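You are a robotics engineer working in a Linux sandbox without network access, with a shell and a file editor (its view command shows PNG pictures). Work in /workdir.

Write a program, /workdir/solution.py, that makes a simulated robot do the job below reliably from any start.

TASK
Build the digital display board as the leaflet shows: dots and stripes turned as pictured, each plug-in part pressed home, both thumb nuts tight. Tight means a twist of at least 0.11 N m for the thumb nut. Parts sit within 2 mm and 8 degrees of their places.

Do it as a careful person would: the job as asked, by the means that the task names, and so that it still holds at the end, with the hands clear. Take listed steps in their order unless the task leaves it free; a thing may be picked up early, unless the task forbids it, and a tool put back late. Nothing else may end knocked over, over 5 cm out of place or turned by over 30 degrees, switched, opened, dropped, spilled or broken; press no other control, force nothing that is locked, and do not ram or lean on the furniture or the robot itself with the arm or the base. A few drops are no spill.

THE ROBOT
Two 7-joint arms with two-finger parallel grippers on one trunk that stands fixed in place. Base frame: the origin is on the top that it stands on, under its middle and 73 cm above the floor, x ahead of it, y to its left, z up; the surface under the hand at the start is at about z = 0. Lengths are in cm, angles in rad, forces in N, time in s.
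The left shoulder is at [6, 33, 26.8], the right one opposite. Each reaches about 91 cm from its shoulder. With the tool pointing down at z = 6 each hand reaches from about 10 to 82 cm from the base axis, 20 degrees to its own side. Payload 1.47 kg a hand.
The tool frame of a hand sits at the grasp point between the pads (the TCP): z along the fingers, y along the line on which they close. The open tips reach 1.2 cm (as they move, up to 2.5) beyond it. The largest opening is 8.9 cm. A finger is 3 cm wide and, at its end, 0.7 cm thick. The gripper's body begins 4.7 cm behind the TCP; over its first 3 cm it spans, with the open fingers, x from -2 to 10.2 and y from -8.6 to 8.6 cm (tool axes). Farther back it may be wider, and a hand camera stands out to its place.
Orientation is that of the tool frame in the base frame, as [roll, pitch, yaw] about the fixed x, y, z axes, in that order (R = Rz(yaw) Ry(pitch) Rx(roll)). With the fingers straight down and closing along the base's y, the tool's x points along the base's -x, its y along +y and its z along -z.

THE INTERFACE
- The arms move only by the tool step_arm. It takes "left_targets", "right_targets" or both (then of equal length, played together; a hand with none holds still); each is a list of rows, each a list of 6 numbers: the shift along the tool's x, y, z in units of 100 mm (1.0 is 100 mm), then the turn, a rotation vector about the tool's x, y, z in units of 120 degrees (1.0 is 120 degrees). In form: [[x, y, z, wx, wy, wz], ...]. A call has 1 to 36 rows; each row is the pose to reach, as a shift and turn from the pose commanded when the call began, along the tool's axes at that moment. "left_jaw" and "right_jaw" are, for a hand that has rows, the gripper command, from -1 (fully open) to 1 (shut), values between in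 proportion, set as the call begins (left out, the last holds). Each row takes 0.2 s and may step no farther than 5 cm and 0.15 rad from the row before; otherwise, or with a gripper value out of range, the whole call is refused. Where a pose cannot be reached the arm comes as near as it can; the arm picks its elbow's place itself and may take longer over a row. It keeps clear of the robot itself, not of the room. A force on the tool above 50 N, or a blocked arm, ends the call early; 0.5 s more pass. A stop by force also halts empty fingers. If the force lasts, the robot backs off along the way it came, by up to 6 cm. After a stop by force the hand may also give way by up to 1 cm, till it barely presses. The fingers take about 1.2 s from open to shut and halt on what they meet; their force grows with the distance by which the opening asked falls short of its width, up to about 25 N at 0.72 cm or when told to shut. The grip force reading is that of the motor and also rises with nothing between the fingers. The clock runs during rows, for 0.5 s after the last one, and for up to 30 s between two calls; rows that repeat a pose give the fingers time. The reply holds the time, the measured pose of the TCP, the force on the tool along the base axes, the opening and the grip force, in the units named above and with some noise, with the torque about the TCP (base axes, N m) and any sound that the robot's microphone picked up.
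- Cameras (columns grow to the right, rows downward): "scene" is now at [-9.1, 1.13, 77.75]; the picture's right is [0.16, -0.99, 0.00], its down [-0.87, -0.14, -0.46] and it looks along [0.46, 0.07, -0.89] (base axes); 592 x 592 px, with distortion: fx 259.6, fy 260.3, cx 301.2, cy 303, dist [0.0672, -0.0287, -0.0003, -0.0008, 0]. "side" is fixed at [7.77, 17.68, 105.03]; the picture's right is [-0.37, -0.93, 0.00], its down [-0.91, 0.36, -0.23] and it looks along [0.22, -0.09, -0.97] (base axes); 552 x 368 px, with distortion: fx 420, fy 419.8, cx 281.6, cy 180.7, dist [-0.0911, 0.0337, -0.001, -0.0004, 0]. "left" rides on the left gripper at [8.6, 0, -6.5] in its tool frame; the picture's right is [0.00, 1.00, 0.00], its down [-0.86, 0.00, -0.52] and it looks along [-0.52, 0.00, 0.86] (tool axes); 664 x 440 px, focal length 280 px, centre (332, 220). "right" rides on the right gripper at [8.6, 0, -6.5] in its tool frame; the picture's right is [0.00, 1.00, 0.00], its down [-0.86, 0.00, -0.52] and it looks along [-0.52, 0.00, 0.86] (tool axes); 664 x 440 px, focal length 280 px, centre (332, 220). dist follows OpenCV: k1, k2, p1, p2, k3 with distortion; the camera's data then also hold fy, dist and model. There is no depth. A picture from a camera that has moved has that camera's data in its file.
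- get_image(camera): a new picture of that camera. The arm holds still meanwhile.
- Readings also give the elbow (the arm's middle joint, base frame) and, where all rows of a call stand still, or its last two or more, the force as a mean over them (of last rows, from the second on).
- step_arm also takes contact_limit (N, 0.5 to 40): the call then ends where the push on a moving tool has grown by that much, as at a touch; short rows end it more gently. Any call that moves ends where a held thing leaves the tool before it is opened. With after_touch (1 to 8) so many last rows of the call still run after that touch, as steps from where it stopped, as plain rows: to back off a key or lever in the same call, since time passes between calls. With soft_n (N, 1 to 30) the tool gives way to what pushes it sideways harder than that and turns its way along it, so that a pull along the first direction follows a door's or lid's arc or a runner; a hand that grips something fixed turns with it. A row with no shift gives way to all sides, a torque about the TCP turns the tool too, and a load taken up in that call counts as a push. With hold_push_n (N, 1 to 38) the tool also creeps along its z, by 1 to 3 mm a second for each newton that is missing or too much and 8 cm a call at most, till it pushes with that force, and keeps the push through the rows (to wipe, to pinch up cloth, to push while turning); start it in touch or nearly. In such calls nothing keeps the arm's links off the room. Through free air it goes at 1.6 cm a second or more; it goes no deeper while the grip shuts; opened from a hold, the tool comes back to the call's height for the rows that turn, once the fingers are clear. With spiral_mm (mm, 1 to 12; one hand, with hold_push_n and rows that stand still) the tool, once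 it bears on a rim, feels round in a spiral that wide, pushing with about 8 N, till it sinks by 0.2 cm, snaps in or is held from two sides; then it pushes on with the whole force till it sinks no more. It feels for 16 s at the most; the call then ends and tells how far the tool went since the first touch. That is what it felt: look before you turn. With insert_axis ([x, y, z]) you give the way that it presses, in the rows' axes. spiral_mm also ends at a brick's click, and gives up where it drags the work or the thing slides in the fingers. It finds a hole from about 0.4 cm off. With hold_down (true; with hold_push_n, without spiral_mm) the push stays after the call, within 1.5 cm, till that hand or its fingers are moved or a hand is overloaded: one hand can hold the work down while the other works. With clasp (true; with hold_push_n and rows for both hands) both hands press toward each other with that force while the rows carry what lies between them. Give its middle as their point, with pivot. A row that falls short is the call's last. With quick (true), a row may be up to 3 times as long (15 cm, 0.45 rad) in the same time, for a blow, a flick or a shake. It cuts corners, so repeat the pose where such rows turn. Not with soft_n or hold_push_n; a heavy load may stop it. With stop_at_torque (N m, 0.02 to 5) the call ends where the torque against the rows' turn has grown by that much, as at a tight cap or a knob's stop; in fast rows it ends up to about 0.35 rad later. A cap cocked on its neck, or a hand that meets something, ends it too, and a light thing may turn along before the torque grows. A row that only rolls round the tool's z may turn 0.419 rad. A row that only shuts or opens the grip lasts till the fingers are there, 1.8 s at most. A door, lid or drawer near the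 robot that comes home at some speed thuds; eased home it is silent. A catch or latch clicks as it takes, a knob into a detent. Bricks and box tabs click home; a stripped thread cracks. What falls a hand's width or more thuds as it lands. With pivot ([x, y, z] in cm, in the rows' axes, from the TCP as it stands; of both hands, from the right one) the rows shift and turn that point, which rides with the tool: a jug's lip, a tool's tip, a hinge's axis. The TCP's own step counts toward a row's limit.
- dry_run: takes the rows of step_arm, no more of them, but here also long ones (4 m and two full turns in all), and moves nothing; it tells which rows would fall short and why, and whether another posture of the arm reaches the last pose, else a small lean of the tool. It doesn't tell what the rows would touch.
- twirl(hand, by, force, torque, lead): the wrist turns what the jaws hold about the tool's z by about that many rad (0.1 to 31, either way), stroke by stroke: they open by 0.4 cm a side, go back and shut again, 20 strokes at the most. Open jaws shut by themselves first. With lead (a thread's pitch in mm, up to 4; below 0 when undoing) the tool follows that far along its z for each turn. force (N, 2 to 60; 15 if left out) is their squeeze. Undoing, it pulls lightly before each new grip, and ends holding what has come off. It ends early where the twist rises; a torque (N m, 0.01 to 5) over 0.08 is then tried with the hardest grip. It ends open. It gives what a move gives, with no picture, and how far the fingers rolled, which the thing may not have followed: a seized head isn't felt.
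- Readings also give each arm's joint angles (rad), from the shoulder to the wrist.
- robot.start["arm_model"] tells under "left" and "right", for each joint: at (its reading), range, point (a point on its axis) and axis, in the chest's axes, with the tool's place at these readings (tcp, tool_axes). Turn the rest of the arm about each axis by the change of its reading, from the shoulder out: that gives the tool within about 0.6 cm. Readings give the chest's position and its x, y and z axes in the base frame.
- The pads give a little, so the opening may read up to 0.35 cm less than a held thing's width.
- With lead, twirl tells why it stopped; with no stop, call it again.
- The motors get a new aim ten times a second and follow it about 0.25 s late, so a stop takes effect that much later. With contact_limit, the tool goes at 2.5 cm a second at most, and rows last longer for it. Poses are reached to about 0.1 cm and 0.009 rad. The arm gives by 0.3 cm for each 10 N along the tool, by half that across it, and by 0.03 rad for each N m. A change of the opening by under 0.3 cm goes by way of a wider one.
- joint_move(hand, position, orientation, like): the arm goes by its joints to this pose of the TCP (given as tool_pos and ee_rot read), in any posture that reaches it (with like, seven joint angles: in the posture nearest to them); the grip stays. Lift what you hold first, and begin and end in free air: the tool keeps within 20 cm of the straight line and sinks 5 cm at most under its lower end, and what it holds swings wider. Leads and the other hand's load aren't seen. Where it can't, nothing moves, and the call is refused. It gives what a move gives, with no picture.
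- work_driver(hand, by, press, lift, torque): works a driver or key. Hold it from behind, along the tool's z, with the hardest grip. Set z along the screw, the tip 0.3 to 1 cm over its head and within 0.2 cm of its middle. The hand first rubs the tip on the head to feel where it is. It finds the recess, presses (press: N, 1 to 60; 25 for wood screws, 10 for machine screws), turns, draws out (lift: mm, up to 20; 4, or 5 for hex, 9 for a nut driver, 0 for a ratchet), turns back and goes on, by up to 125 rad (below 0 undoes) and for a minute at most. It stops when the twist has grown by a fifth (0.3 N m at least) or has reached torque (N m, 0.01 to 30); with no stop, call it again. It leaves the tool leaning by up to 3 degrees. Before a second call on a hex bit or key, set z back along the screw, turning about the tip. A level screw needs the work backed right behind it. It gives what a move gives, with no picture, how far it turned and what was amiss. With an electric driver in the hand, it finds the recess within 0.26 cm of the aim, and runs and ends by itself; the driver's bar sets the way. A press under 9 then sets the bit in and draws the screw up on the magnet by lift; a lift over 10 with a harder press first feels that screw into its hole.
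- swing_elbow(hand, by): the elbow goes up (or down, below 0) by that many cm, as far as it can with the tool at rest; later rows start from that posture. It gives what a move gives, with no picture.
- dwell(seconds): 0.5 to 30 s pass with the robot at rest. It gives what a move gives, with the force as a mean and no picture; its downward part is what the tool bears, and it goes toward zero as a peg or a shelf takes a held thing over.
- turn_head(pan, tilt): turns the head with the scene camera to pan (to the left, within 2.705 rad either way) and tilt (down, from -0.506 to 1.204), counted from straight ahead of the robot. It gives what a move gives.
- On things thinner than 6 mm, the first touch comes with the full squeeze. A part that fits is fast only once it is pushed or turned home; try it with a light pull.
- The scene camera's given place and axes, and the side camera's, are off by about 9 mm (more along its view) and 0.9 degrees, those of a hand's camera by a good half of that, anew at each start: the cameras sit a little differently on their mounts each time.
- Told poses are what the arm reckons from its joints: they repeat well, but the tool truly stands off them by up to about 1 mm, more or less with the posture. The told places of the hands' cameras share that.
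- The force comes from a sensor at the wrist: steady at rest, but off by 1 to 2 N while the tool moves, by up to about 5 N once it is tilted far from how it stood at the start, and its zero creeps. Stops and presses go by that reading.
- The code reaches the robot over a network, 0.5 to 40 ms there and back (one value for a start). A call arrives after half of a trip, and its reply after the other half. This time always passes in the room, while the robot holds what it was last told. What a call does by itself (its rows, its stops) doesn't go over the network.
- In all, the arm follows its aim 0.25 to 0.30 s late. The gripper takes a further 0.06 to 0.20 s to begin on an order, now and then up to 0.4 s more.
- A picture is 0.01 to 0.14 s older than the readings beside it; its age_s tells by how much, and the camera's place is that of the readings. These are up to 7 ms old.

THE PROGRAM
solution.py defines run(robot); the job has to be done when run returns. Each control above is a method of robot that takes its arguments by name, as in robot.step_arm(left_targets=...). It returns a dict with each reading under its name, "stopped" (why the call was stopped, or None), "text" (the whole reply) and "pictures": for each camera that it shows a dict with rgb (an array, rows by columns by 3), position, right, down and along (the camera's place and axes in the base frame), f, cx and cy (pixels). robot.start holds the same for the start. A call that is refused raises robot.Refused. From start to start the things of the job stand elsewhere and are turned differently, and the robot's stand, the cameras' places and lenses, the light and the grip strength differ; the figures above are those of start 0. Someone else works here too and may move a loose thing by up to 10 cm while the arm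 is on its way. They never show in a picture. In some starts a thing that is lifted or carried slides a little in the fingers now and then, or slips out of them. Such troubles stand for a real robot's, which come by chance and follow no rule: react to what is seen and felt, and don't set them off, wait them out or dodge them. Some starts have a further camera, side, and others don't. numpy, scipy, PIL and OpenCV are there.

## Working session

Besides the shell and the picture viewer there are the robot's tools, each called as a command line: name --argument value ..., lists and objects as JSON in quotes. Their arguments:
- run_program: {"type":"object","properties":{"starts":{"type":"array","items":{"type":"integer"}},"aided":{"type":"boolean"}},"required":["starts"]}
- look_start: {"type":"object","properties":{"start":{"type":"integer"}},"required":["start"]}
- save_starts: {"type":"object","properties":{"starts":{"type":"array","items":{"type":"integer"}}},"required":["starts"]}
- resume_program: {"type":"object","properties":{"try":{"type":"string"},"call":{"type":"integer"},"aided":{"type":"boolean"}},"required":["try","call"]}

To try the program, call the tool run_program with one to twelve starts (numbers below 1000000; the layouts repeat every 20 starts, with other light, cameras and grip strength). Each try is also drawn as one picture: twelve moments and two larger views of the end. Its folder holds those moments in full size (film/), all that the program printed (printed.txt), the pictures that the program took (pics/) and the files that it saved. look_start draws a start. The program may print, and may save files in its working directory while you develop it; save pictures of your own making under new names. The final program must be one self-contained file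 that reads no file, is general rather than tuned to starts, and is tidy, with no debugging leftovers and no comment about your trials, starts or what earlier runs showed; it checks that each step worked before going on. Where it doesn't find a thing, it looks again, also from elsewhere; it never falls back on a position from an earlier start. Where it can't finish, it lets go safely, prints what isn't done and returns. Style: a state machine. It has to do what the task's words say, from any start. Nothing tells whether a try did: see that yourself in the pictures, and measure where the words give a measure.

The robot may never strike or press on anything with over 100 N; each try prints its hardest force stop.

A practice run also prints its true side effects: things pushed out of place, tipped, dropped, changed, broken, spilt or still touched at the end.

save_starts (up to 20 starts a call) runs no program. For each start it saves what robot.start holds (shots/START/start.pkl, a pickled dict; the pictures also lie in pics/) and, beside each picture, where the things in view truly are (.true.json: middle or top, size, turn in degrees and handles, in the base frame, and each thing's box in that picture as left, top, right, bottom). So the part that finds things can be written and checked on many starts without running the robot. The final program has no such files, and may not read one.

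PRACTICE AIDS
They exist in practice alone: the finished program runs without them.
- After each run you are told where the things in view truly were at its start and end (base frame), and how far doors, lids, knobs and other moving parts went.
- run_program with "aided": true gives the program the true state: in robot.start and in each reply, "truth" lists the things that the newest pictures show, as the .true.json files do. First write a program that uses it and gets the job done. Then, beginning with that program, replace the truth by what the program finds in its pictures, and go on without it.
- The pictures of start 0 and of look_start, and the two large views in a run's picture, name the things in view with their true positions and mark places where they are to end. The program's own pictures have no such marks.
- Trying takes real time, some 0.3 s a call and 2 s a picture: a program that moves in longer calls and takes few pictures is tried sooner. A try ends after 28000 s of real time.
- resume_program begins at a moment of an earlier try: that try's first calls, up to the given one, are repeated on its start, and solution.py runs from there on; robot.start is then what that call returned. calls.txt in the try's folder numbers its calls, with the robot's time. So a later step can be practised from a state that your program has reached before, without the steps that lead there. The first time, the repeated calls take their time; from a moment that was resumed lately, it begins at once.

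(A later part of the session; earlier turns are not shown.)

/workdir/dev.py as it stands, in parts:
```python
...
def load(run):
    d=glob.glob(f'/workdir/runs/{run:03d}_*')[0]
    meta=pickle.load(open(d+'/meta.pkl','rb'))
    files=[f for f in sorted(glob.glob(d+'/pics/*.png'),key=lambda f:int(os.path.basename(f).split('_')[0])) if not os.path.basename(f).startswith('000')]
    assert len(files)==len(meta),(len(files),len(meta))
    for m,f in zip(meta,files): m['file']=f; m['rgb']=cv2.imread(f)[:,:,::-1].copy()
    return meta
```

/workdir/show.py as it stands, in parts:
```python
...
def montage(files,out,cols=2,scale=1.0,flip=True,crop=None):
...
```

```bash
cd /workdir && cat src/a_geom.py src/b_kin.py src/c_solid.py src/d_models.py src/e_view.py
```

```text
import time
from dataclasses import dataclass, field

import cv2
import numpy as np
from scipy import ndimage, optimize
from scipy.spatial.transform import Rotation

# ----------------------------------------------------------------------------
# Geometry. Lengths are in cm, poses are 4 x 4 matrices in the base frame.
# ----------------------------------------------------------------------------

X, Y, Z = np.eye(3)


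def unit(v):
    v = np.asarray(v, float)
    return v / np.maximum(np.linalg.norm(v, axis=-1, keepdims=True), 1e-12)


def rot(axis, degrees):
    return Rotation.from_rotvec(np.radians(degrees) * unit(axis)).as_matrix()


def pose(p=(0, 0, 0), R=None):
    T = np.eye(4)
    T[:3, 3] = p
    if R is not None:
        T[:3, :3] = R
    return T


def inv(T):
    return pose(-T[:3, :3].T @ T[:3, 3], T[:3, :3].T)


def apply(T, points):
    return np.asarray(points, float) @ T[:3, :3].T + T[:3, 3]


def shifted(T, by):
    return pose(T[:3, 3] + by, T[:3, :3])


def twist(v):
    """The pose of a shift v[:3] and a rotation vector v[3:]."""
    return pose(v[:3], cv2.Rodrigues(np.array(v[3:6], float))[0])


def rotvec(R):
    return Rotation.from_matrix(R).as_rotvec()


def angle_between(a, b):
    return float(np.degrees(np.arccos(np.clip(unit(a) @ unit(b), -1, 1))))


def heading(v):
    return float(np.degrees(np.arctan2(v[1], v[0])))


def wrap(degrees, period=360):
    return (degrees + period / 2) % period - period / 2


def downward(side, lean=0.0):
    """Tool axes with the camera toward the heading `side`, raised by `lean` degrees."""
    return rot(Z, side) @ rot(Y, -lean) @ np.diag([1.0, -1.0, -1.0])

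# ----------------------------------------------------------------------------
# Arm kinematics
# ----------------------------------------------------------------------------


class Chain:
    """One arm's joints, from the model that the robot tells."""

    def __init__(self, model, chest):
        self.at = np.array(model["at"])
        self.low, self.high = np.array(model["range"]).T
        self.points = np.array(model["point"]) + chest
        self.axes = unit(model["axis"])
        self.tool = pose(np.array(model["tcp"]) + chest, Rotation.from_matrix(np.array(model["tool_axes"]).T).as_matrix())
        self.shoulder = self.points[0]
        self.sense = np.sign(self.axes[0, 2])
        self.balls = self._balls()

    def _balls(self):
        """Spheres round the links: (joint that carries it, centre at the model's readings, radius)."""
        upright = self.frames(np.zeros((1, 7)))[0]
        outline = [(1, 0, 0, 6, 6), (1, 0, 9, 4, 6), (2, 0, 18, 0, 6), (2, 5.2, 29.3, 3, 6), (3, 5.2, 29.3, 6.5, 5),
                   (3, -2.5, 31, 5, 5), (3, -2.5, 39, 2, 5), (4, -2.5, 47, 0, 5), (4, -2.5, 55, 3, 5),
                   (4, -2.5, 63.5, 4, 5), (5, -10, 63.5, 0, 5), (5, -10, 70, 0, 4.5)]
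        return [(j, apply(inv(upright[j]), self.shoulder + [x, s * y, z]), r)
                for j, x, z, y, r in outline for s in ((1, -1) if y else (1,))]

    def frames(self, q):
        """For postures q (n x 7), how each link has moved from the model's readings."""
        out = np.empty((len(q), 7, 4, 4))
        T = np.eye(4)
        for j in range(7):
            K = np.cross(np.eye(3), self.axes[j])
            a = (q[:, j] - self.at[j])[:, None, None]
            step = np.tile(np.eye(4), (len(q), 1, 1))
            step[:, :3, :3] += np.sin(a) * K + (1 - np.cos(a)) * (K @ K)
            step[:, :3, 3] = self.points[j] - step[:, :3, :3] @ self.points[j]
            out[:, j] = T = T @ step
        return out

    def tool_at(self, q):
        return self.frames(np.atleast_2d(q))[:, 6] @ self.tool

    def spheres(self, q):
        """Centres (n x k x 3) and radii (k) of the spheres round the links."""
        F = self.frames(np.atleast_2d(q))
        centres = np.stack([F[:, j, :3, :3] @ c + F[:, j, :3, 3] for j, c, _ in self.balls], 1)
        return centres, np.array([r for _, _, r in self.balls])

    def solve(self, targets, q, rounds=25):
        """Postures near q (n x 7) that reach the targets (n x 4 x 4), and which of them do."""
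        q = np.array(q, float)
        for _ in range(rounds):
            F = self.frames(q)
            T = F[:, 6] @ self.tool
            error = np.hstack([(targets[:, :3, 3] - T[:, :3, 3]) / 30,
                               rotvec(targets[:, :3, :3] @ T[:, :3, :3].transpose(0, 2, 1))])
            size = np.linalg.norm(error, axis=1)
            if size.max() < 3e-4:
                break
            axes = np.einsum("njab,jb->nja", F[:, :, :3, :3], self.axes)
            points = np.einsum("njab,jb->nja", F[:, :, :3, :3], self.points) + F[:, :, :3, 3]
            J = np.concatenate([np.cross(axes, T[:, None, :3, 3] - points) / 30, axes], 2)
            gain = np.linalg.solve(J.transpose(0, 2, 1) @ J + 1e-3 * np.eye(6), error[..., None])
            step = (J @ gain)[..., 0]
            q += step / np.maximum(1, np.abs(step).max(1, keepdims=True) / 0.5)
            q[:, :6] = np.clip(q[:, :6], self.low[:6], self.high[:6])
        q[:, 6] = wrap(q[:, 6], 2 * np.pi)
        return q, (size < 2e-3) & (self.slack(q) >= 0)

    def slack(self, q):
        """How far the postures are from the nearest joint limit."""
        return np.minimum(q - self.low, self.high - q).min(-1)

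    def postures(self, target):
        """Postures that reach the target with the elbow swung to different sides."""
        flange = apply(target, [0, 0, -15]) - self.shoulder
        toward = np.arctan2(flange[1], flange[0])
        bend = np.interp(np.hypot(*flange[:2]), [20, 70], [-0.5, 0.8])
        seeds = [[self.sense * (toward - swing), bend, self.sense * swing, 2.6 - bend, 0, 0.6, 0]
                 for swing in (0, 0.4, -0.4, 0.8, -0.8, 1.3, -1.3)]
        seeds += [[self.sense * toward, bend, 0, 2.6 - bend, roll, 0.3, 0] for roll in (1.2, -1.2, 2.4, -2.4)]
        seeds = np.array(seeds)
        spin = (self.tool_at(seeds)[:, :3, :3].transpose(0, 2, 1) @ target[:3, :3])
        seeds[:, 6] = self.sense * np.arctan2(spin[:, 1, 0] - spin[:, 0, 1], spin[:, 0, 0] + spin[:, 1, 1])
        q, good = self.solve(np.tile(target, (len(seeds), 1, 1)), seeds)
        return q[good]

# ----------------------------------------------------------------------------
# Shapes: convex solids with painted faces
# ----------------------------------------------------------------------------


@dataclass
class Solid:
    corners: np.ndarray
    faces: list
    paints: list
    flat: bool = False
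    thin: bool = False

    def __post_init__(self):
        loops = [self.corners[f] for f in self.faces]
        self.normals = unit([np.cross(p, np.roll(p, -1, 0)).sum(0) for p in loops])
        self.offsets = np.array([n @ p[0] for n, p in zip(self.normals, loops)])

    def moved(self, T):
        return Solid(apply(T, self.corners), self.faces, self.paints, self.flat, self.thin)


def prism(outline, z0, z1, paint, top=None, bottom=None, **flags):
    """A convex outline drawn up from z0 to z1; `paint` is one for all sides, or a list."""
    outline = np.array(outline, float)
    n = len(outline)
    if np.sum(outline[:, 0] * np.roll(outline[:, 1], -1) - outline[:, 1] * np.roll(outline[:, 0], -1)) < 0:
        outline = outline[::-1]
    sides = [paint] * n if isinstance(paint, str) else list(paint)
    corners = np.vstack([np.c_[outline, np.full(n, z0)], np.c_[outline, np.full(n, z1)]])
    faces = [[i, (i + 1) % n, (i + 1) % n + n, i + n] for i in range(n)] + [list(range(n, 2 * n)), list(range(n))[::-1]]
    return Solid(corners, faces, sides + [top or sides[0], bottom or sides[0]], **flags)


def oblong(x, y, length, width):
    return [(x + i * length / 2, y + j * width / 2) for i, j in ((-1, -1), (1, -1), (1, 1), (-1, 1))]


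def circle(x, y, radius, n=24):
    a = (np.arange(n) + 0.5) * 2 * np.pi / n
    return np.c_[x + radius * np.cos(a), y + radius * np.sin(a)]


def mark(outline, z, paint):
    """Print on an upward face at the height z."""
    return prism(outline, z - 0.001, z + 0.008, paint, flat=True)


class Shape:
    """Solids with sample points along their edges and over their faces."""

    def __init__(self, solids, step=0.1):
        self.solids = solids
        self.corners = np.vstack([s.corners for s in solids])
        self.centre = (self.corners.min(0) + self.corners.max(0)) / 2
        self.radius = np.linalg.norm(self.corners - self.centre, axis=1).max()
        self.step = step
        bodies = [s for s in solids if not s.flat] or solids
        self.plane_normals = np.vstack([s.normals for s in bodies])
        self.plane_offsets = np.concatenate([s.offsets for s in bodies])
        self.first_plane = np.cumsum([0] + [len(s.faces) for s in bodies[:-1]])
        self._edges = None
        self._skins = {}

    def distance(self, points):
        """A lower bound of the distance from points to the shape; below 0 inside it."""
        gaps = points @ self.plane_normals.T - self.plane_offsets
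        return np.maximum.reduceat(gaps, self.first_plane, axis=-1).min(-1)

    def hides(self, points, eye, grow=-0.005):
        """Which of the points the shape hides from the eye."""
        gaps = (points @ self.plane_normals.T - self.plane_offsets - grow).astype(np.float32)
        rate = (self.plane_normals @ eye - self.plane_offsets - grow).astype(np.float32) - gaps
        rate[np.abs(rate) < 1e-6] = 1e-6
        t = -gaps / rate
        enter = np.maximum.reduceat(np.where(rate < 0, t, 0), self.first_plane, axis=1)
        leave = np.minimum.reduceat(np.where(rate > 0, t, 1), self.first_plane, axis=1)
        return (np.maximum(enter, 0) < leave).any(1)

    @property
    def edges(self):
        """Points on the edges, with the edge's direction and the normals and paints of its two faces."""
        if self._edges is None:
            rows, paints = [], []
            for s in self.solids:
                if s.thin:
                    continue
                owner = {(f[i - 1], f[i]): k for k, f in enumerate(s.faces) for i in range(len(f))}
                for (i, j), a in owner.items():
                    b, along = owner[j, i], s.corners[j] - s.corners[i]
                    length = np.linalg.norm(along)
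                    if i < j and length > 0.015:
                        n = max(1, round(length / self.step))
                        for t in (np.arange(n) + 0.5) / n:
                            rows.append([s.corners[i] + t * along, along / n, s.normals[a], s.normals[b]])
                            paints.append([PAINTS.index(s.paints[a]), PAINTS.index(s.paints[b])])
            self._edges = *np.array(rows).transpose(1, 0, 2), np.array(paints)
        return self._edges

    def skin(self, step):
        """Points over the outer faces, with their normals scaled by the area that they stand for, and their paints."""
        if step not in self._skins:
            points, areas, paints = [], [], []
            marks = [s for s in self.solids if s.flat]
            for s in self.solids:
                for face, normal, paint in zip(s.faces, s.normals, s.paints):
                    if s.thin or (s.flat and face is not s.faces[-2]):
                        continue
                    p, area = scatter(s.corners[face], normal, step)
                    keep = self.distance(p + 0.02 * normal) > 0
                    for m in marks:
                        if m is not s:
                            keep &= ((p + 0.004 * normal) @ m.normals.T - m.offsets).max(1) > 0
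                    points += list(p[keep])
                    areas += [normal * area] * keep.sum()
                    paints += [PAINTS.index(paint)] * keep.sum()
            self._skins[step] = np.array(points, np.float32), np.array(areas, np.float32), np.array(paints)
        return self._skins[step]


def scatter(loop, normal, step):
    """Points spread evenly over a convex face, and the area of each."""
    sides = np.roll(loop, -1, 0) - loop
    u = unit(sides[np.linalg.norm(sides, axis=1).argmax()])
    axes = np.array([u, np.cross(normal, u)])
    flat = (loop - loop[0]) @ axes.T
    low, span = flat.min(0), np.ptp(flat, axis=0)
    n = np.maximum(1, np.round(span / step)).astype(int)
    grid = low + (np.argwhere(np.ones(n)) + 0.5) * span / n
    points = loop[0] + grid @ axes
    inward = np.cross(normal, sides)
    points = points[(points @ inward.T >= np.sum(inward * loop, 1)).all(1)]
    return points, np.linalg.norm(np.cross(loop, np.roll(loop, -1, 0)).sum(0)) / 2 / max(len(points), 1)

# ----------------------------------------------------------------------------
# What the things look like
# ----------------------------------------------------------------------------

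PAINTS = ["black", "white", "red", "green", "blue", "metal", "wood", "pink", "brown", "orange", "yellow", "brass",
          "slot", "navy", "glass", "grey"]

# Spheres round the hand in the tool frame (x, y, z, radius); the last HAND_TIPS are the fingers.
HAND_BALLS = np.array([[0, 0, -13, 5], [0, 2.5, -8.5, 4], [0, -2.5, -8.5, 4], [0, 6, -5, 2.6], [0, -6, -5, 2.6],
                       [8.9, 0, -6.8, 2.3], [6, 0, -10, 2.3], [0, 2.5, -2, 2.2], [0, -2.5, -2, 2.2], [0, 0, 0.8, 1.7]])
HAND_TIPS = 3


def room_shape(board, leaflet):
    """Walls, leaflet, camera mast and arm columns, from the board's place and the middle of the leaflet's foot."""
    wedge = prism([(0, 0), (22, 0), (22, 34), (20, 34)], -22, 22, "white").moved(leaflet @ pose(R=rot(X, 90)))
    return Shape([
        prism(oblong(0, board[1] + 61.5 + 50, 400, 100), -80, 200, "white"),
        prism(oblong(board[0] + 39 + 50, 0, 100, 400), -80, 200, "white"),
        wedge,
        prism(circle(0, 0, 5, 8), 0, 12, "grey"),
        prism(oblong(-1.5, 0, 20, 5.5), 8, 12, "black"),
        prism(circle(0, 0, 2.7, 8), 0, 75, "black").moved(pose([-1.5, 0, 11], rot(Y, -11))),
        *[prism(circle(6, y, 5, 12), 0, 20, "white") for y in (33, -33)],
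    ])

# ----------------------------------------------------------------------------
# Pictures
# ----------------------------------------------------------------------------


def told_pose(picture):
    axes = np.array([picture["right"], picture["down"], picture["along"]], float).T
    return pose(picture["position"], Rotation.from_matrix(axes).as_matrix())


class Camera:
    """A hand camera: where the robot says it is mounted, and how far off that it truly sits."""

    def __init__(self, picture, tool):
        self.told_mount = inv(tool) @ told_pose(picture)
        self.error = np.eye(4)


class View:
    def __init__(self, picture, camera, opening):
        self.rgb = np.asarray(picture["rgb"])
        self.camera, self.opening = camera, opening
        self.told = told_pose(picture)
```

```bash
cd /workdir && cat src/g_arm.py exp/log.py dev.py show.py truth.py
```

```text
# ----------------------------------------------------------------------------
# Moving the arms
# ----------------------------------------------------------------------------

CRUISE_HEIGHT = 9.0
ROOM_MARGIN = 1.2
FULL_OPENING = 8.89


class Trouble(Exception):
    """A step did not work; the state machine decides how to go on."""


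def between(a, b, shift_step, turn_step, long_way=False):
    """Poses from a (left out) to b, evenly spaced. The turn about the vertical may go the long way round."""
    turn = b[:3, :3] @ a[:3, :3].T
    spin = np.arctan2(turn[1, 0] - turn[0, 1], turn[0, 0] + turn[1, 1])
    tip = rotvec(rot(Z, -np.degrees(spin)) @ turn)
    if long_way:
        spin -= np.copysign(2 * np.pi, spin)
    shift = b[:3, 3] - a[:3, 3]
    n = int(max(np.linalg.norm(shift) / shift_step, np.hypot(spin, np.linalg.norm(tip)) / turn_step)) + 1
    return [pose(a[:3, 3] + t * shift, rot(Z, np.degrees(t * spin)) @ twist(np.r_[0, 0, 0, t * tip])[:3, :3] @ a[:3, :3])
            for t in np.arange(1, n + 1) / n]


def through(poses, shift_step=3.5, turn_step=0.135):
    return [T for a, b in zip(poses, poses[1:]) for T in between(a, b, shift_step, turn_step)]


def at_cruise(T):
    """The pose T, raised till the whole hand is above the things on the table."""
    lowest = (apply(T, HAND_BALLS[:, :3])[:, 2] - HAND_BALLS[:, 3]).min()
    return shifted(T, max(0.0, CRUISE_HEIGHT - lowest) * Z)


class Arm:
    def __init__(self, rig, name):
        self.rig, self.name = rig, name
        self.chain = Chain(rig.reading["arm_model"][name], np.array(rig.reading["chest position"]))
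        self.camera = Camera(rig.reading["pictures"][name], self.pose)

    def _read(self, key):
        return np.array(self.rig.reading[f"{self.name}_{key}"], float)

    pose = property(lambda self: pose(self._read("tool_pos"), Rotation.from_euler("xyz", self._read("ee_rot")).as_matrix()))
    joints = property(lambda self: self._read("joint angles"))
    opening = property(lambda self: float(self._read("opening")))
    force = property(lambda self: self._read("ft_force"))
    torque = property(lambda self: self._read("ft_torque"))
    other = property(lambda self: self.rig.arms["right" if self.name == "left" else "left"])

    def look(self):
        picture = self.rig.robot.get_image(camera=self.name)["pictures"][self.name]
        return View(picture, self.camera, self.opening)

    # -- plain moves

    def follow(self, poses, width=None, rest=0, **options):
        """Go through the poses, one to a row. Tells why the robot stopped, if it did."""
        poses = list(poses) + [poses[-1]] * rest
        if width is not None:
            options[f"{self.name}_jaw"] = float(np.clip(1 - 2 * width / FULL_OPENING, -1, 1))
        start = self.pose
        while poses:
            rows = []
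            for T in poses[:36]:
                step = inv(start) @ T
                turn = rotvec(step[:3, :3])
                if rows and np.linalg.norm(turn) > 2.9:
                    break
                rows.append([float(v) for v in np.r_[step[:3, 3] / 10, turn / np.radians(120)]])
            stopped = self.rig.call("step_arm", **{f"{self.name}_targets": rows}, **options)["stopped"]
            if stopped:
                return stopped
            start, poses = poses[len(rows) - 1], poses[len(rows):]
        return None

    def glide(self, *poses, step=3.5, **options):
        return self.follow(through([self.pose, *poses], step), **options)

    def stay(self, rows=1, **options):
        return self.follow([self.pose] * rows, **options)

    def settle(self, target, within=0.02):
        """Correct the pose till it reads as the target."""
        for _ in range(4):
            miss = inv(self.pose) @ target
            if np.linalg.norm(miss[:3, 3]) < within and np.linalg.norm(rotvec(miss[:3, :3])) < 0.004:
                break
            self.glide(target, rest=1)

    # -- moves that keep clear of the room

    def spheres(self, q):
        centres, radii = self.chain.spheres(q)
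        tools = self.chain.tool_at(q)
        hand = np.einsum("nab,kb->nka", tools[:, :3, :3], HAND_BALLS[:, :3]) + tools[:, None, :3, 3]
        return np.concatenate([centres, hand], 1), np.r_[radii, HAND_BALLS[:, 3]]

    def clearance(self, q, alone=False):
        """The least gap, at each posture, to the room, the arm's own upper part and the other arm."""
        centres, radii = self.spheres(q)
        gap = (self.rig.room.distance(centres[:, 2:]) - radii[2:]).min(1)
        gap = np.minimum(gap, (centres[:, 2:-HAND_TIPS, 2] - radii[2:-HAND_TIPS]).min(1))
        hand = len(radii) - len(HAND_BALLS) - 4
        own = np.linalg.norm(centres[:, hand:, None] - centres[:, None, :5], axis=-1) - radii[hand:, None] - radii[:5]
        gap = np.minimum(gap, own.min((1, 2)) + 1.5)
        if not alone:
            others, other_radii = self.other.spheres(self.other.joints)
            apart = np.linalg.norm(centres[:, :, None] - others[0], axis=-1) - radii[:, None] - other_radii
            gap = np.minimum(gap, apart.min((1, 2)))
        return gap

    def track(self, q, poses):
        """The postures (n x rows x 7) that the arm takes along the poses from the postures q, and which get through."""
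        q = np.atleast_2d(q)
        path, good = [], np.ones(len(q), bool)
        for T in poses:
            after, reached = self.chain.solve(np.tile(T, (len(q), 1, 1)), q, rounds=8)
            good &= reached & (self.chain.slack(after) > 0.02) & (np.abs(after - q).max(1) < 0.8)
            path.append(after)
            q = after
            if not good.any():
                break
        return np.stack(path, 1), good

    def strain(self, q, poses, alone=False):
        """How awkward it is to go through the poses from each of the postures q; infinite where it can't be done."""
        path, good = self.track(q, poses)
        if not good.any():
            return np.full(len(good), np.inf)
        gap = self.clearance(path.reshape(-1, 7), alone).reshape(len(path), -1).min(1)
        slack = self.chain.slack(path).min(1)
        cost = (np.abs(path[:, -1, 2]) + 0.5 * np.abs(path[:, -1, 4]) + np.maximum(0, 5 - gap)
                + 8 * np.maximum(0, 0.2 - slack))
        return np.where(good & (gap > ROOM_MARGIN), cost, np.inf)

    def best_postures(self, poses, alone=False):
        """Postures above the first pose from which all the poses are reached, the easiest first, and their strain."""
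        top = at_cruise(poses[0])
        q = self.chain.postures(poses[0])
        if len(q):
            path, good = self.track(q, through([poses[0], top]))
            q = path[good, -1]
        if not len(q):
            return q, np.zeros(0)
        cost = self.strain(q, [top] + through([top, *poses]), alone)
        order = [i for i in np.argsort(cost) if np.isfinite(cost[i])]
        return q[order], cost[order]

    def reach_cost(self, *poses):
        cost = self.best_postures(poses, alone=True)[1]
        return cost[0] if len(cost) else np.inf

    def _safe(self, path):
        """Whether a path of postures keeps its distance, or at least comes no closer than it starts."""
        gap = self.clearance(np.vstack([self.joints, path]))
        return gap.min() > min(ROOM_MARGIN, gap[0] - 0.15)

    def _go(self, poses, **options):
        stopped = self.follow(poses, **options)
        if stopped or np.linalg.norm(self.pose[:3, 3] - poses[-1][:3, 3]) > 0.6:
            raise Trouble(f"the {self.name} arm did not get through: {stopped or 'it fell short'}")

    def rise(self):
        top = at_cruise(self.pose)
        if top[2, 3] > self.pose[2, 3] + 0.3:
            self._go(through([self.pose, top]))

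    def travel(self, target, then=(), width=None, low=None):
        """Go to the target, in a posture from which the poses `then` can be reached.

        `low` tells whether a row of poses clears the things on the table; without it the hand goes over the top.
        """
        postures, costs = self.best_postures([target, *then])
        here, top = self.pose, at_cruise(target)
        routes = [through([here, at_cruise(here)]) + between(at_cruise(here), top, 3.5, 0.135, way) + through([top, target])
                  for way in (False, True)]
        if low and low(through([here, target], 0.7, 0.07)):
            routes.insert(0, through([here, target]))
        for route in routes:
            path, good = self.track(self.joints, route)
            if good[0] and self._safe(path[0]):
                cost = self.strain(path[:, -1], [target] + through([target, *then]))[0]
                if cost < (costs[0] + 1.2 if len(costs) else np.inf):
                    return self._go(route, width=width, rest=1)
        if not len(postures):
            raise Trouble(f"the {self.name} arm can't reach {target[:3, 3].round(1)}")
        self.rise()
        if not any(self._swing(q) for q in postures[:4]):
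            raise Trouble(f"the {self.name} arm finds no free way to {target[:3, 3].round(1)}")
        return self._go(through([self.pose, target]), width=width, rest=1)

    def _swing(self, goal):
        """Change to a posture by the joints, straight or by way of a raised one."""
        start = self.joints
        middle = (start + goal) / 2
        raised = middle - [0, 0.3, 0, 0.1, 0, 0, 0]
        ahead = np.r_[self.chain.postures(pose(self.chain.shoulder + [30, -0.15 * self.chain.shoulder[1], -3], downward(0)))[0, :6], middle[6]]
        for stops in ([goal], [raised, goal], [ahead, goal]):
            path = np.vstack([np.linspace(a, b, 30) for a, b in zip([start] + stops, stops)])
            centres, radii = self.spheres(path)
            if self._safe(path) and (centres[:, :, 2] - radii).min() > CRUISE_HEIGHT - 2.5:
                try:
                    for q in stops:
                        self._joint_move(q)
                    return True
                except self.rig.robot.Refused:
                    start = self.joints
        return False

    def _joint_move(self, q):
        T = self.chain.tool_at(q)[0]
        reply = self.rig.call("joint_move", hand=self.name, position=T[:3, 3].tolist(), like=q.tolist(),
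                              orientation=Rotation.from_matrix(T[:3, :3]).as_euler("xyz").tolist())
        if reply["stopped"]:
            raise Trouble(f"the {self.name} arm was stopped: {reply['stopped']}")


class Rig:
    """The robot with its latest readings, and the room as far as it is known."""

    def __init__(self, robot):
        self.robot, self.reading = robot, robot.start
        self.room = None
        self.arms = {name: Arm(self, name) for name in ("left", "right")}

    def call(self, control, **arguments):
        self.reading = getattr(self.robot, control)(**arguments)
        return self.reading

import pickle as _pickle
class Logged:
    """dev only: prints every call, keeps the data of every picture"""
    def __init__(s,robot):
        s._r=robot; s.start=robot.start; s.Refused=robot.Refused; s.meta=[]; s.last=robot.start; s.tag=''; s.n=0; s.t0=time.time()
    def __getattr__(s,name):
        def f(**kw):
            try: r=getattr(s._r,name)(**kw)
            except s.Refused as e:
                print('   REFUSED',name,e); raise
            s.n+=1
            if name=='get_image':
                c=kw['camera']; p=dict(r['pictures'][c]); p.pop('rgb'); L=s.last
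                s.meta.append(dict(p,cam=c,tag=s.tag,call=s.n,T={k:pose(L[k+'_tool_pos'],Rotation.from_euler('xyz',L[k+'_ee_rot']).as_matrix()) for k in ('left','right')},w={k:L[k+'_opening'] for k in ('left','right')},truth=r.get('truth')))
                _pickle.dump(s.meta,open('meta.pkl','wb')); print(f'   #{s.n} pic {len(s.meta)-1} {c} {s.tag}')
            elif 't' in r:
                s.last=r; h=kw.get('hand') or ('left' if 'left_targets' in kw else 'right' if 'right_targets' in kw else s.__dict__.get('h','right')); s.h=h
                extra=[l for l in r['text'].split('\n') if not l.startswith(('t:','left_','right_','chest','head','left joints','right joints','hardest'))]
                o={k:(round(v,2) if isinstance(v,float) else v) for k,v in kw.items() if not k.endswith('targets') and k not in ('hand','position','orientation','like')}
                print(f"   #{s.n} {r['t']:.1f} {name[:5]} {h[0]} {len(kw.get(h+'_targets',[]))} {o or ''} p={r[h+'_tool_pos']} F={r[h+'_ft_force']} w={r[h+'_opening']} g={r[h+'_gripper_force']}",r['stopped'] or '',' | '.join(x for x in extra if x!=r['stopped']))
            return r
        return f
import pickle,glob,cv2,numpy as np,os
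def load(run):
    d=glob.glob(f'/workdir/runs/{run:03d}_*')[0]
    meta=pickle.load(open(d+'/meta.pkl','rb'))
    files=[f for f in sorted(glob.glob(d+'/pics/*.png'),key=lambda f:int(os.path.basename(f).split('_')[0])) if not os.path.basename(f).startswith('000')]
    assert len(files)==len(meta),(len(files),len(meta))
    for m,f in zip(meta,files): m['file']=f; m['rgb']=cv2.imread(f)[:,:,::-1].copy()
    return meta
import sys,cv2,numpy as np
def montage(files,out,cols=2,scale=1.0,flip=True,crop=None):
    ims=[]
    for f in files:
        im=cv2.imread(f) if isinstance(f,str) else f
        if flip: im=im[::-1,::-1].copy()
        if crop: im=im[crop[1]:crop[3],crop[0]:crop[2]]
        im=cv2.resize(im,None,fx=scale,fy=scale,interpolation=cv2.INTER_CUBIC)
        if isinstance(f,str): cv2.putText(im,f.split('/')[-1][:-4],(4,16),0,0.5,(0,255,255),1)
        ims.append(im)
    h=max(i.shape[0] for i in ims); w=max(i.shape[1] for i in ims)
    ims=[cv2.copyMakeBorder(i,0,h-i.shape[0],0,w-i.shape[1],0) for i in ims]
    while len(ims)%cols: ims.append(np.zeros_like(ims[0]))
    cv2.imwrite(out,np.vstack([np.hstack(ims[i:i+cols]) for i in range(0,len(ims),cols)]))
if __name__=='__main__':
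    import argparse
    a=argparse.ArgumentParser(); a.add_argument('f',nargs='+'); a.add_argument('-o',default='v/m.png'); a.add_argument('-c',type=int,default=2); a.add_argument('-s',type=float,default=1); a.add_argument('-n',action='store_true'); a.add_argument('-r')
    a=a.parse_args(); montage(a.f,a.o,a.c,a.s,not a.n,[int(x) for x in a.r.split(',')] if a.r else None)
import json,glob
def things(s):
    out={}
    for f in sorted(glob.glob(f'shots/{s}/pics/000_*.true.json')):
        for t in json.load(open(f))['things']:
            out[(t['name'],tuple(t['centre']))]=t
    return list(out.values())
if __name__=='__main__':
    import collections
    by=collections.defaultdict(list)
    for s in range(20):
        for t in things(s): by[t['name']].append((s,t))
    for n,l in by.items():
        print(n,l[0][1]['size'],len(l), {k for _,t in l for k in t})
        print('  '+' | '.join(f"{s}:{t['centre'][0]:.0f},{t['centre'][1]:.0f},{t['centre'][2]} y{t['yaw']:.0f} t{t.get('tilt')}" for s,t in l))
```

```bash
cd /workdir && cat exp/e2.py exp/meas.py && cut -c1-190 runs/004_start0/printed.txt | head -130
```

```text
def aim(point,side,lean,dist,off=0):
    """tool pose whose camera sees point at distance dist, off degrees from the axis away from the fingers"""
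    R=downward(side,lean); ray=R@rot(Y,off)@np.array([-.5177,0,.8555])
    return pose(np.array(point)-dist*ray-R@[8.6,0,-6.4],R)
def run(robot):
    robot=Logged(robot); rig=Rig(robot); rig.room=room_shape([33.1,2.25],pose([52,10,0]))
    L,R=rig.arms['left'],rig.arms['right']
    def look(a,T,tag,low=None):
        robot.tag=tag
        try: a.travel(T,low=low); a.look()
        except Trouble as e: print('TROUBLE',tag,e)
    yes=lambda p:True
    L.travel(pose([30,39,24],downward(10)))
    rig.room=room_shape([33.1,2.25],pose([56,10,0]))
    look(R,pose([56.5,-2,12.5],downward(180,-25)),'leaflet')
    look(R,pose([57,8,13],downward(180,-25)),'leaflet',yes)
    R.glide(pose([50,0,25],downward(180,-25)))
    R.glide(pose([64,-6,29],downward(180,-25))); robot.tag='leaflet'; R.look()
    R.glide(pose([50,0,25],downward(180,-25)))
    rig.room=room_shape([33.1,2.25],pose([52,10,0]))
    def views(a,p,tag,sides,leans=(0,),h=3.0):
        first=True
        for s in sides:
            for l in leans:
                Rm=downward(s,l); T=pose(np.array([p[0],p[1],h+1.2+(1.5 if l<0 else 0)])-(2.0 if l>=0 else 0.0)*downward(s)[:,0],Rm)
                look(a,T,tag,None if first else yes); first=False
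    views(R,[45.2,5.3],'buzzer',[180,135],(-28,),1.0)
    views(R,[45.7,-14.6],'red',[180,90],(0,-25),2.0)
    views(R,[19.5,-11],'nut',[20,90],(0,-25),2.0)
    views(R,[28.8,2.1],'clips',[180,135,90],(0,),4.0)
    views(R,[36.4,-5.7],'stud',[-90,0],(0,-20),4.0)
    views(R,[29.8,-26],'rack',[90,0],(0,-20),3.5)
    look(R,pose([30,-42,24],downward(-15)),'park')
    views(L,[46.2,40.4],'colon',[-150,-90,-30],(0,),2.0)
    views(L,[46.2,40.4],'colon',[-30],(-28,),1.0)
    views(L,[31.7,37.8],'relay',[-120,-60,0],(0,),3.0)
    views(L,[25.1,36.6],'blue',[-60,0,60],(0,),3.0)
    look(L,pose([38,26,11],downward(-120,20)),'foam')
    look(L,pose([32,24,8],downward(-90,0)),'foam',yes)
    look(L,pose([32,26,8],downward(-20,0)),'foam',yes)
    views(L,[22.3,16.5],'digit',[-20,30],(-28,),1.5)
    views(L,[19.3,21.4],'chip',[0,-60],(-28,),1.5)
    # the fingers seen by the other hand
    L.travel(pose([30,12,22],downward(-90,-50)),width=0) if False else None
    L.travel(pose([30,9,14],downward(90,-30)),width=8.89)
    for side in (-90,-45,0,45):
        R.travel(pose([30,-6,10],downward(side)),width=2.0); robot.tag='hand'; L.look()
# dev: measuring dimensions with edge fits
import sys; sys.path.insert(0,'/workdir')
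from dev import *
exec(''.join(open('/workdir/src/'+f).read() for f in ('a_geom.py','c_solid.py')))
PAINTS=['black','white','red','green','blue','metal','wood','pink','brown','orange','yellow','brass','slot','navy','glass','grey']
F,CC=280.,np.array([331.5,219.5])
def told(m): return pose(m['position'],Rotation.from_matrix(np.array([m['right'],m['down'],m['along']]).T).as_matrix())
def proj(C,P):
    d=(P-C[:3,3])@C[:3,:3]; return d[...,:2]/np.maximum(d[...,2:],0.5)*F+CC
def visible(shape,T,C,crease=False,occ=()):
    P,t,na,nb,pa=shape.edges; eye=apply(inv(T),C[:3,3]); v=eye-P
    fa=(na*v).sum(1)>0; fb=(nb*v).sum(1)>0
    k=np.flatnonzero((fa^fb)|(fa&fb&((pa[:,0]!=pa[:,1])|(crease&((na*nb).sum(1)<0.5)))))
    k=k[~shape.hides(P[k],eye)]
    for s,To in occ: k=k[~s.hides(apply(inv(To)@T,P[k]),apply(inv(To),C[:3,3]),0.1)]
    return k
def measure(img,C,P,t,reach):
    uv=proj(C,P); d=proj(C,P+0.01*unit(t))-uv; d=unit(d); n=d[:,::-1]*[1,-1]
    s=np.arange(-reach-1,reach+1.01,0.5)
    prof=0
    for o in (-1,0,1):
        g=(uv[:,None]+s[None,:,None]*n[:,None]+o*d[:,None]).astype('f4')
        prof=prof+cv2.remap(img,g[...,0],g[...,1],cv2.INTER_CUBIC)/3
    g=np.linalg.norm(prof[:,2:]-prof[:,:-2],axis=2); s=s[1:-1]
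    pk=(g[:,1:-1]>=g[:,2:])&(g[:,1:-1]>=g[:,:-2])
    sc=g[:,1:-1]*pk*np.exp(-s[1:-1]**2/2/reach**2); i=sc.argmax(1)+1; r=np.arange(len(P))
    a,b,c=g[r,i-1],g[r,i],g[r,i+1]; off=s[i]+0.25*(a-c)/np.minimum(a-2*b+c,-1e-6)
    ok=(sc.max(1)>4)&(uv>5).all(1)&(uv<[658,434]).all(1)
    return uv+n*np.where(ok,off,0)[:,None],n,np.minimum(b/12,1)*ok
def prep(m): return cv2.GaussianBlur(m['rgb'].astype('f4'),(0,0),0.6)
def handmask(m):
    g=cv2.GaussianBlur(m['rgb'].max(2),(0,0),2)<62; lab,n=ndimage.label(g); ids=set(lab[-1])-{0}
    return cv2.dilate(np.isin(lab,list(ids)).astype('u1'),np.ones((9,9)))>0
def fit_params(build,p0,views,Cs,reaches=(4,3,2,1.5),crease=False,prior=None,masks=None):
    """build(p)->(shape,T); sample count must not change with p so points are mapped through solid corners"""
    p=np.array(p0,float); imgs=[prep(m) for m in views]
    for reach in reaches:
        sh,T=build(p); P,t,*_=sh.edges
        # linear map of every edge sample on corners
        idx=[];base=0
        for s in sh.solids:
            if not s.thin:
                owner={(f[i-1],f[i]):k for k,f in enumerate(s.faces) for i in range(len(f))}
                for (i,j) in owner:
                    L=np.linalg.norm(s.corners[j]-s.corners[i])
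                    if i<j and L>0.015:
                        n=max(1,round(L/sh.step)); idx+=[(base+i,base+j,(q+.5)/n) for q in range(n)]
            base+=len(s.corners)
        idx=np.array(idx); I,J,W=idx[:,0].astype(int),idx[:,1].astype(int),idx[:,2:]
        def pts(p):
            s,T=build(p); return apply(T,s.corners[I]*(1-W)+s.corners[J]*W)
        P0=pts(p); dP=np.array([(pts(p+1e-3*e)-P0)/1e-3 for e in np.eye(len(p))])
        obs=[]
        for vi,(im,C) in enumerate(zip(imgs,Cs)):
            k=visible(sh,T,C,crease); q,n,w=measure(im,C,P0[k],t[k]@T[:3,:3].T,reach)
            if masks is not None: u=np.clip(q.astype(int),0,[663,439]); w=w*~masks[vi][u[:,1],u[:,0]]
            obs.append((k,q,n,w))
        def res(d):
            Q=P0+np.tensordot(d,dP,1)
            r=[((proj(C,Q[k])-q)*n).sum(1)*w for C,(k,q,n,w) in zip(Cs,obs)]
            return np.concatenate(r+[(p+d-p0)/(prior if prior is not None else 1.)*0.3])
        r=optimize.least_squares(res,np.zeros(len(p)),loss='cauchy',f_scale=reach/5); p=p+r.x
    return p,np.median(np.abs(r.fun[r.fun!=0]))
def draw(m,C,items,k=3,half=None,centre=None,crease=True,gain=0.7):
    im=cv2.resize(m['rgb'][:,:,::-1],None,fx=k,fy=k,interpolation=cv2.INTER_CUBIC); im=(255*(im/255)**gain).astype('u1')
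    for sh,T in items:
        i=visible(sh,T,C,crease)
        for u in proj(C,apply(T,sh.edges[0][i])): 
            if np.abs(u).max()<2000: cv2.circle(im,tuple(int(round(x)) for x in (u+0.5)*k-0.5),0 if k<4 else 1,(0,255,255),-1)
    if half: im=cv2.getRectSubPix(im,(2*half*k,2*half*k) if np.isscalar(half) else (2*half[0]*k,2*half[1]*k),tuple(float(x) for x in (proj(C,np.array(centre,float))+.5)*k))
    return im[::-1,::-1].copy()
from show import montage
np.set_printoptions(precision=3,suppress=True,linewidth=160)
   #1 5.1 step_ l 22  p=[31.66, 36.41, 24.37] F=[0.0, 0.0, -0.2] w=8.88 g=0.0  
   #2 6.8 step_ l 6  p=[29.94, 38.96, 23.94] F=[-0.2, -0.2, 0.1] w=8.88 g=0.1  
   #3 9.7 step_ r 11  p=[56.5, -1.94, 12.48] F=[-0.5, -0.1, 0.7] w=8.88 g=0.1  
   #4 pic 0 right leaflet
   #5 11.3 step_ r 4  p=[57.03, 7.99, 13.01] F=[-0.7, 0.1, 0.8] w=8.88 g=0.0  
   #6 pic 1 right leaflet
   #7 13.1 step_ r 5  p=[49.92, -0.02, 25.04] F=[-0.4, -0.6, 1.3] w=8.88 g=0.2  
   #8 14.7 step_ r 5  p=[64.08, -6.04, 28.96] F=[-0.4, 0.0, 0.7] w=8.88 g=0.1  
   #9 pic 2 right leaflet
   #10 16.3 step_ r 5  p=[49.93, -0.05, 24.95] F=[-0.5, 0.3, 0.9] w=8.88 g=0.2  
   #11 18.9 step_ r 10  p=[45.22, 5.4, 3.77] F=[-0.5, 0.1, 0.8] w=8.88 g=0.2  
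   #12 pic 3 right buzzer
   #13 21.0 step_ r 7  p=[45.12, 5.33, 3.67] F=[-0.4, -0.5, -0.1] w=8.88 g=0.1  
   #14 pic 4 right buzzer
   #15 24.4 step_ r 14  p=[47.79, -14.65, 3.24] F=[0.1, 0.4, 0.0] w=8.88 g=0.0  
   #16 pic 5 right red
   #17 26.1 step_ r 5  p=[45.65, -14.59, 4.75] F=[-0.2, 0.1, 0.8] w=8.88 g=0.1  
   #18 pic 6 right red
   #19 29.6 step_ r 14  p=[45.71, -16.59, 3.22] F=[0.0, 0.1, 0.6] w=8.88 g=0.2  
   #20 pic 7 right red
   #21 31.2 step_ r 5  p=[45.71, -14.64, 4.76] F=[-0.3, -0.4, -0.8] w=8.88 g=0.0  
   #22 pic 8 right red
   #23 35.1 step_ r 16  p=[17.55, -11.81, 3.25] F=[0.2, 0.4, -0.1] w=8.88 g=0.1  
   #24 pic 9 right nut
   #25 36.8 step_ r 5  p=[19.54, -10.94, 4.69] F=[0.5, -0.3, -1.4] w=8.88 g=0.1  
   #26 pic 10 right nut
   #27 39.6 step_ r 11  p=[19.48, -13.05, 3.22] F=[0.0, 0.3, -0.1] w=8.88 g=0.1  
   #28 pic 11 right nut
   #29 41.3 step_ r 5  p=[19.48, -10.93, 4.65] F=[0.1, -0.6, -0.9] w=8.88 g=0.1  
   #30 pic 12 right nut
   #31 45.6 step_ r 18  p=[30.8, 2.04, 5.15] F=[0.1, 0.1, -0.2] w=8.88 g=0.2  
   #32 pic 13 right clips
   #33 47.6 step_ r 7  p=[30.18, 0.7, 5.2] F=[-0.1, -0.3, -0.3] w=8.88 g=0.0  
   #34 pic 14 right clips
   #35 50.5 step_ r 11  p=[28.8, 0.1, 5.27] F=[-0.5, 0.3, 0.2] w=8.88 g=0.2  
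   #36 pic 15 right clips
   #37 56.0 step_ r 24  p=[35.83, -3.36, 11.5] F=[-0.3, -0.2, -0.5] w=8.88 g=0.0  
   #38 57.6 step_ r 5  p=[36.44, -3.68, 5.16] F=[-0.1, -0.1, 0.0] w=8.88 g=0.1  
   #39 pic 16 right stud
   #40 59.0 step_ r 4  p=[36.32, -5.72, 6.69] F=[0.0, 0.4, 0.9] w=8.88 g=0.0  
   #41 pic 17 right stud
   #42 62.3 step_ r 13  p=[34.47, -5.65, 5.2] F=[0.0, 0.1, -0.1] w=8.88 g=0.2  
   #43 pic 18 right stud
   #44 63.8 step_ r 4  p=[36.44, -5.74, 6.73] F=[-0.1, -0.2, -0.2] w=8.88 g=0.0  
   #45 pic 19 right stud
   #46 64.9 step_ r 2  p=[36.31, -5.74, 11.46] F=[0.3, -0.1, -0.7] w=8.88 g=0.1  
   #47 67.6 joint r 0  p=[29.79, -27.99, 11.49] F=[-0.1, 0.1, 0.1] w=8.88 g=0.1  
   #48 68.8 step_ r 3  p=[29.73, -28.02, 4.73] F=[-0.3, 0.2, -0.3] w=8.88 g=0.1  
   #49 pic 20 right rack
   #50 70.3 step_ r 4  p=[29.92, -26.02, 6.2] F=[-0.2, -0.4, -1.1] w=8.88 g=0.1  
   #51 pic 21 right rack
   #52 73.5 step_ r 13  p=[27.77, -26.03, 4.65] F=[-0.2, 0.6, -0.5] w=8.88 g=0.0  
   #53 pic 22 right rack
   #54 75.0 step_ r 4  p=[29.74, -25.92, 6.17] F=[0.3, -0.2, -1.0] w=8.88 g=0.0  
   #55 pic 23 right rack
   #56 77.7 step_ r 10  p=[30.09, -42.1, 24.1] F=[-0.4, 0.8, -0.2] w=8.88 g=0.0  
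   #57 pic 24 right park
   #58 81.9 joint l 0  p=[47.96, 41.39, 11.46] F=[-0.3, 0.0, -0.2] w=8.88 g=0.1  
   #59 83.3 step_ l 4  p=[47.88, 41.46, 3.17] F=[0.0, -0.1, 0.0] w=8.88 g=0.0  
   #60 pic 25 left colon
   #61 85.8 step_ l 9  p=[46.28, 42.42, 3.25] F=[-0.2, -0.3, -0.3] w=8.88 g=0.0  
   #62 pic 26 left colon
   #63 88.2 step_ l 9  p=[44.39, 41.34, 3.25] F=[-0.1, -0.1, -0.2] w=8.88 g=0.0  
   #64 pic 27 left colon
TROUBLE colon the left arm can't reach [46.2 40.4  3.7]
   #65 92.8 step_ l 19  p=[32.75, 39.53, 4.22] F=[0.0, -0.1, 0.1] w=8.88 g=0.0  
   #66 pic 28 left relay
   #67 95.2 step_ l 9  p=[30.71, 39.48, 4.16] F=[0.0, -0.1, -0.4] w=8.88 g=0.1  
   #68 pic 29 left relay
   #69 97.7 step_ l 9  p=[29.72, 37.85, 4.19] F=[-0.2, 0.0, -0.1] w=8.88 g=0.1  
   #70 pic 30 left relay
   #71 99.0 step_ l 3  p=[29.64, 37.9, 11.49] F=[-0.1, -0.5, -0.4] w=8.88 g=0.1  
   #72 102.8 joint l 0  p=[24.06, 38.31, 11.44] F=[0.1, 0.0, 0.0] w=8.88 g=0.1  
   #73 104.2 step_ l 4  p=[24.14, 38.4, 4.24] F=[-0.3, -0.1, 0.1] w=8.88 g=0.0  
   #74 pic 31 left blue
   #75 107.0 step_ l 9  p=[23.12, 36.58, 4.22] F=[-0.2, -0.1, -0.1] w=8.88 g=0.0  
   #76 pic 32 left blue
   #77 109.4 step_ l 9  p=[24.01, 34.87, 4.21] F=[0.0, 0.0, -0.1] w=8.88 g=0.0  
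   #78 pic 33 left blue
   #79 110.7 step_ l 3  p=[24.02, 34.89, 11.54] F=[0.1, 0.2, -0.2] w=8.88 g=0.0  
   #80 117.3 joint l 0  p=[38.0, 26.01, 11.41] F=[0.0, -0.1, -0.1] w=8.88 g=0.0  
   #81 118.3 step_ l 2  p=[38.0, 26.05, 11.03] F=[-0.1, -0.2, -0.3] w=8.88 g=0.1  
   #82 pic 34 left foam
   #83 120.1 step_ l 6  p=[32.0, 23.99, 8.07] F=[0.1, -0.1, -0.2] w=8.88 g=0.1  
   #84 pic 35 left foam
   #85 123.0 step_ l 11  p=[32.0, 25.92, 7.94] F=[-0.1, -0.2, -0.1] w=8.88 g=0.1  
   #86 pic 36 left foam
   #87 125.7 step_ l 10  p=[22.31, 16.48, 4.23] F=[-0.3, 0.0, 0.0] w=8.88 g=0.0  
   #88 pic 37 left digit
   #89 127.9 step_ l 8  p=[22.29, 16.56, 4.19] F=[0.0, -0.1, -0.2] w=8.88 g=0.1  
   #90 pic 38 left digit
   #91 130.8 step_ l 11  p=[19.37, 21.36, 4.1] F=[-0.3, -0.1, -0.3] w=8.88 g=0.0  
   #92 pic 39 left chip
   #93 133.3 step_ l 9  p=[19.3, 21.41, 4.24] F=[-0.1, 0.0, 0.0] w=8.88 g=0.0  
   #94 pic 40 left chip
   #95 138.9 step_ l 25 {'left_jaw': -1.0} p=[29.89, 9.06, 14.06] F=[-0.2, -0.1, 0.0] w=8.88 g=0.1  
   #96 142.6 joint r 0  p=[30.01, -5.91, 11.47] F=[0.1, 0.5, -0.2] w=8.88 g=0.0  
   #97 144.1 step_ r 2 {'right_jaw': 0.55} p=[29.97, -6.11, 10.04] F=[0.1, 0.6, -0.7] w=1.96 g=0.1  
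   #98 pic 41 left hand
   #99 146.6 step_ r 9 {'right_jaw': 0.55} p=[30.05, -5.98, 9.96] F=[-0.3, 0.2, -0.4] w=1.96 g=0.1  
   #100 pic 42 left hand
   #101 149.1 step_ r 9 {'right_jaw': 0.55} p=[29.98, -5.98, 9.99] F=[-0.2, 0.6, -0.6] w=1.96 g=0.0  
   #102 pic 43 left hand
   #103 151.5 step_ r 9 {'right_jaw': 0.55} p=[29.99, -6.03, 10.04] F=[-0.1, 0.7, -0.3] w=1.96 g=0.0  
   #104 pic 44 left hand
```

View /workdir/start0/pics/000_scene.png

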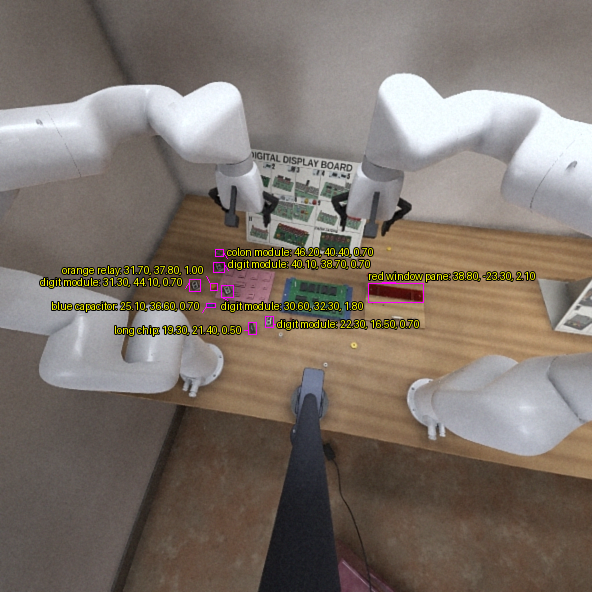

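```bash
cd /workdir && ls runs/004_start0/pics | head -60 | tr '\n' ' '; python3 - <<'E'
import sys; sys.path.insert(0,'/workdir')
from dev import *; from show import montage
m=load(4)
montage([x['file'] for x in m[:3]],'v/m.png',2,1.2,flip=False)
E
```

```text
000_left.json 000_left.png 000_right.json 000_right.png 000_scene.json 000_scene.png 000_side.json 000_side.png 005_right.json 005_right.png 008_right.json 008_right.png 011_right.json 011_right.png 015_right.json 015_right.png 017_right.json 017_right.png 020_right.json 020_right.png 022_right.json 022_right.png 025_right.json 025_right.png 027_right.json 027_right.png 030_right.json 030_right.png 032_right.json 032_right.png 034_right.json 034_right.png 037_right.json 037_right.png 039_right.json 039_right.png 042_right.json 042_right.png 044_right.json 044_right.png 048_right.json 048_right.png 050_right.json 050_right.png 053_right.json 053_right.png 055_right.json 055_right.png 060_right.json 060_right.png 062_right.json 062_right.png 065_right.json 065_right.png 067_right.json 067_right.png 069_right.json 069_right.png 073_left.json 073_left.png 
```

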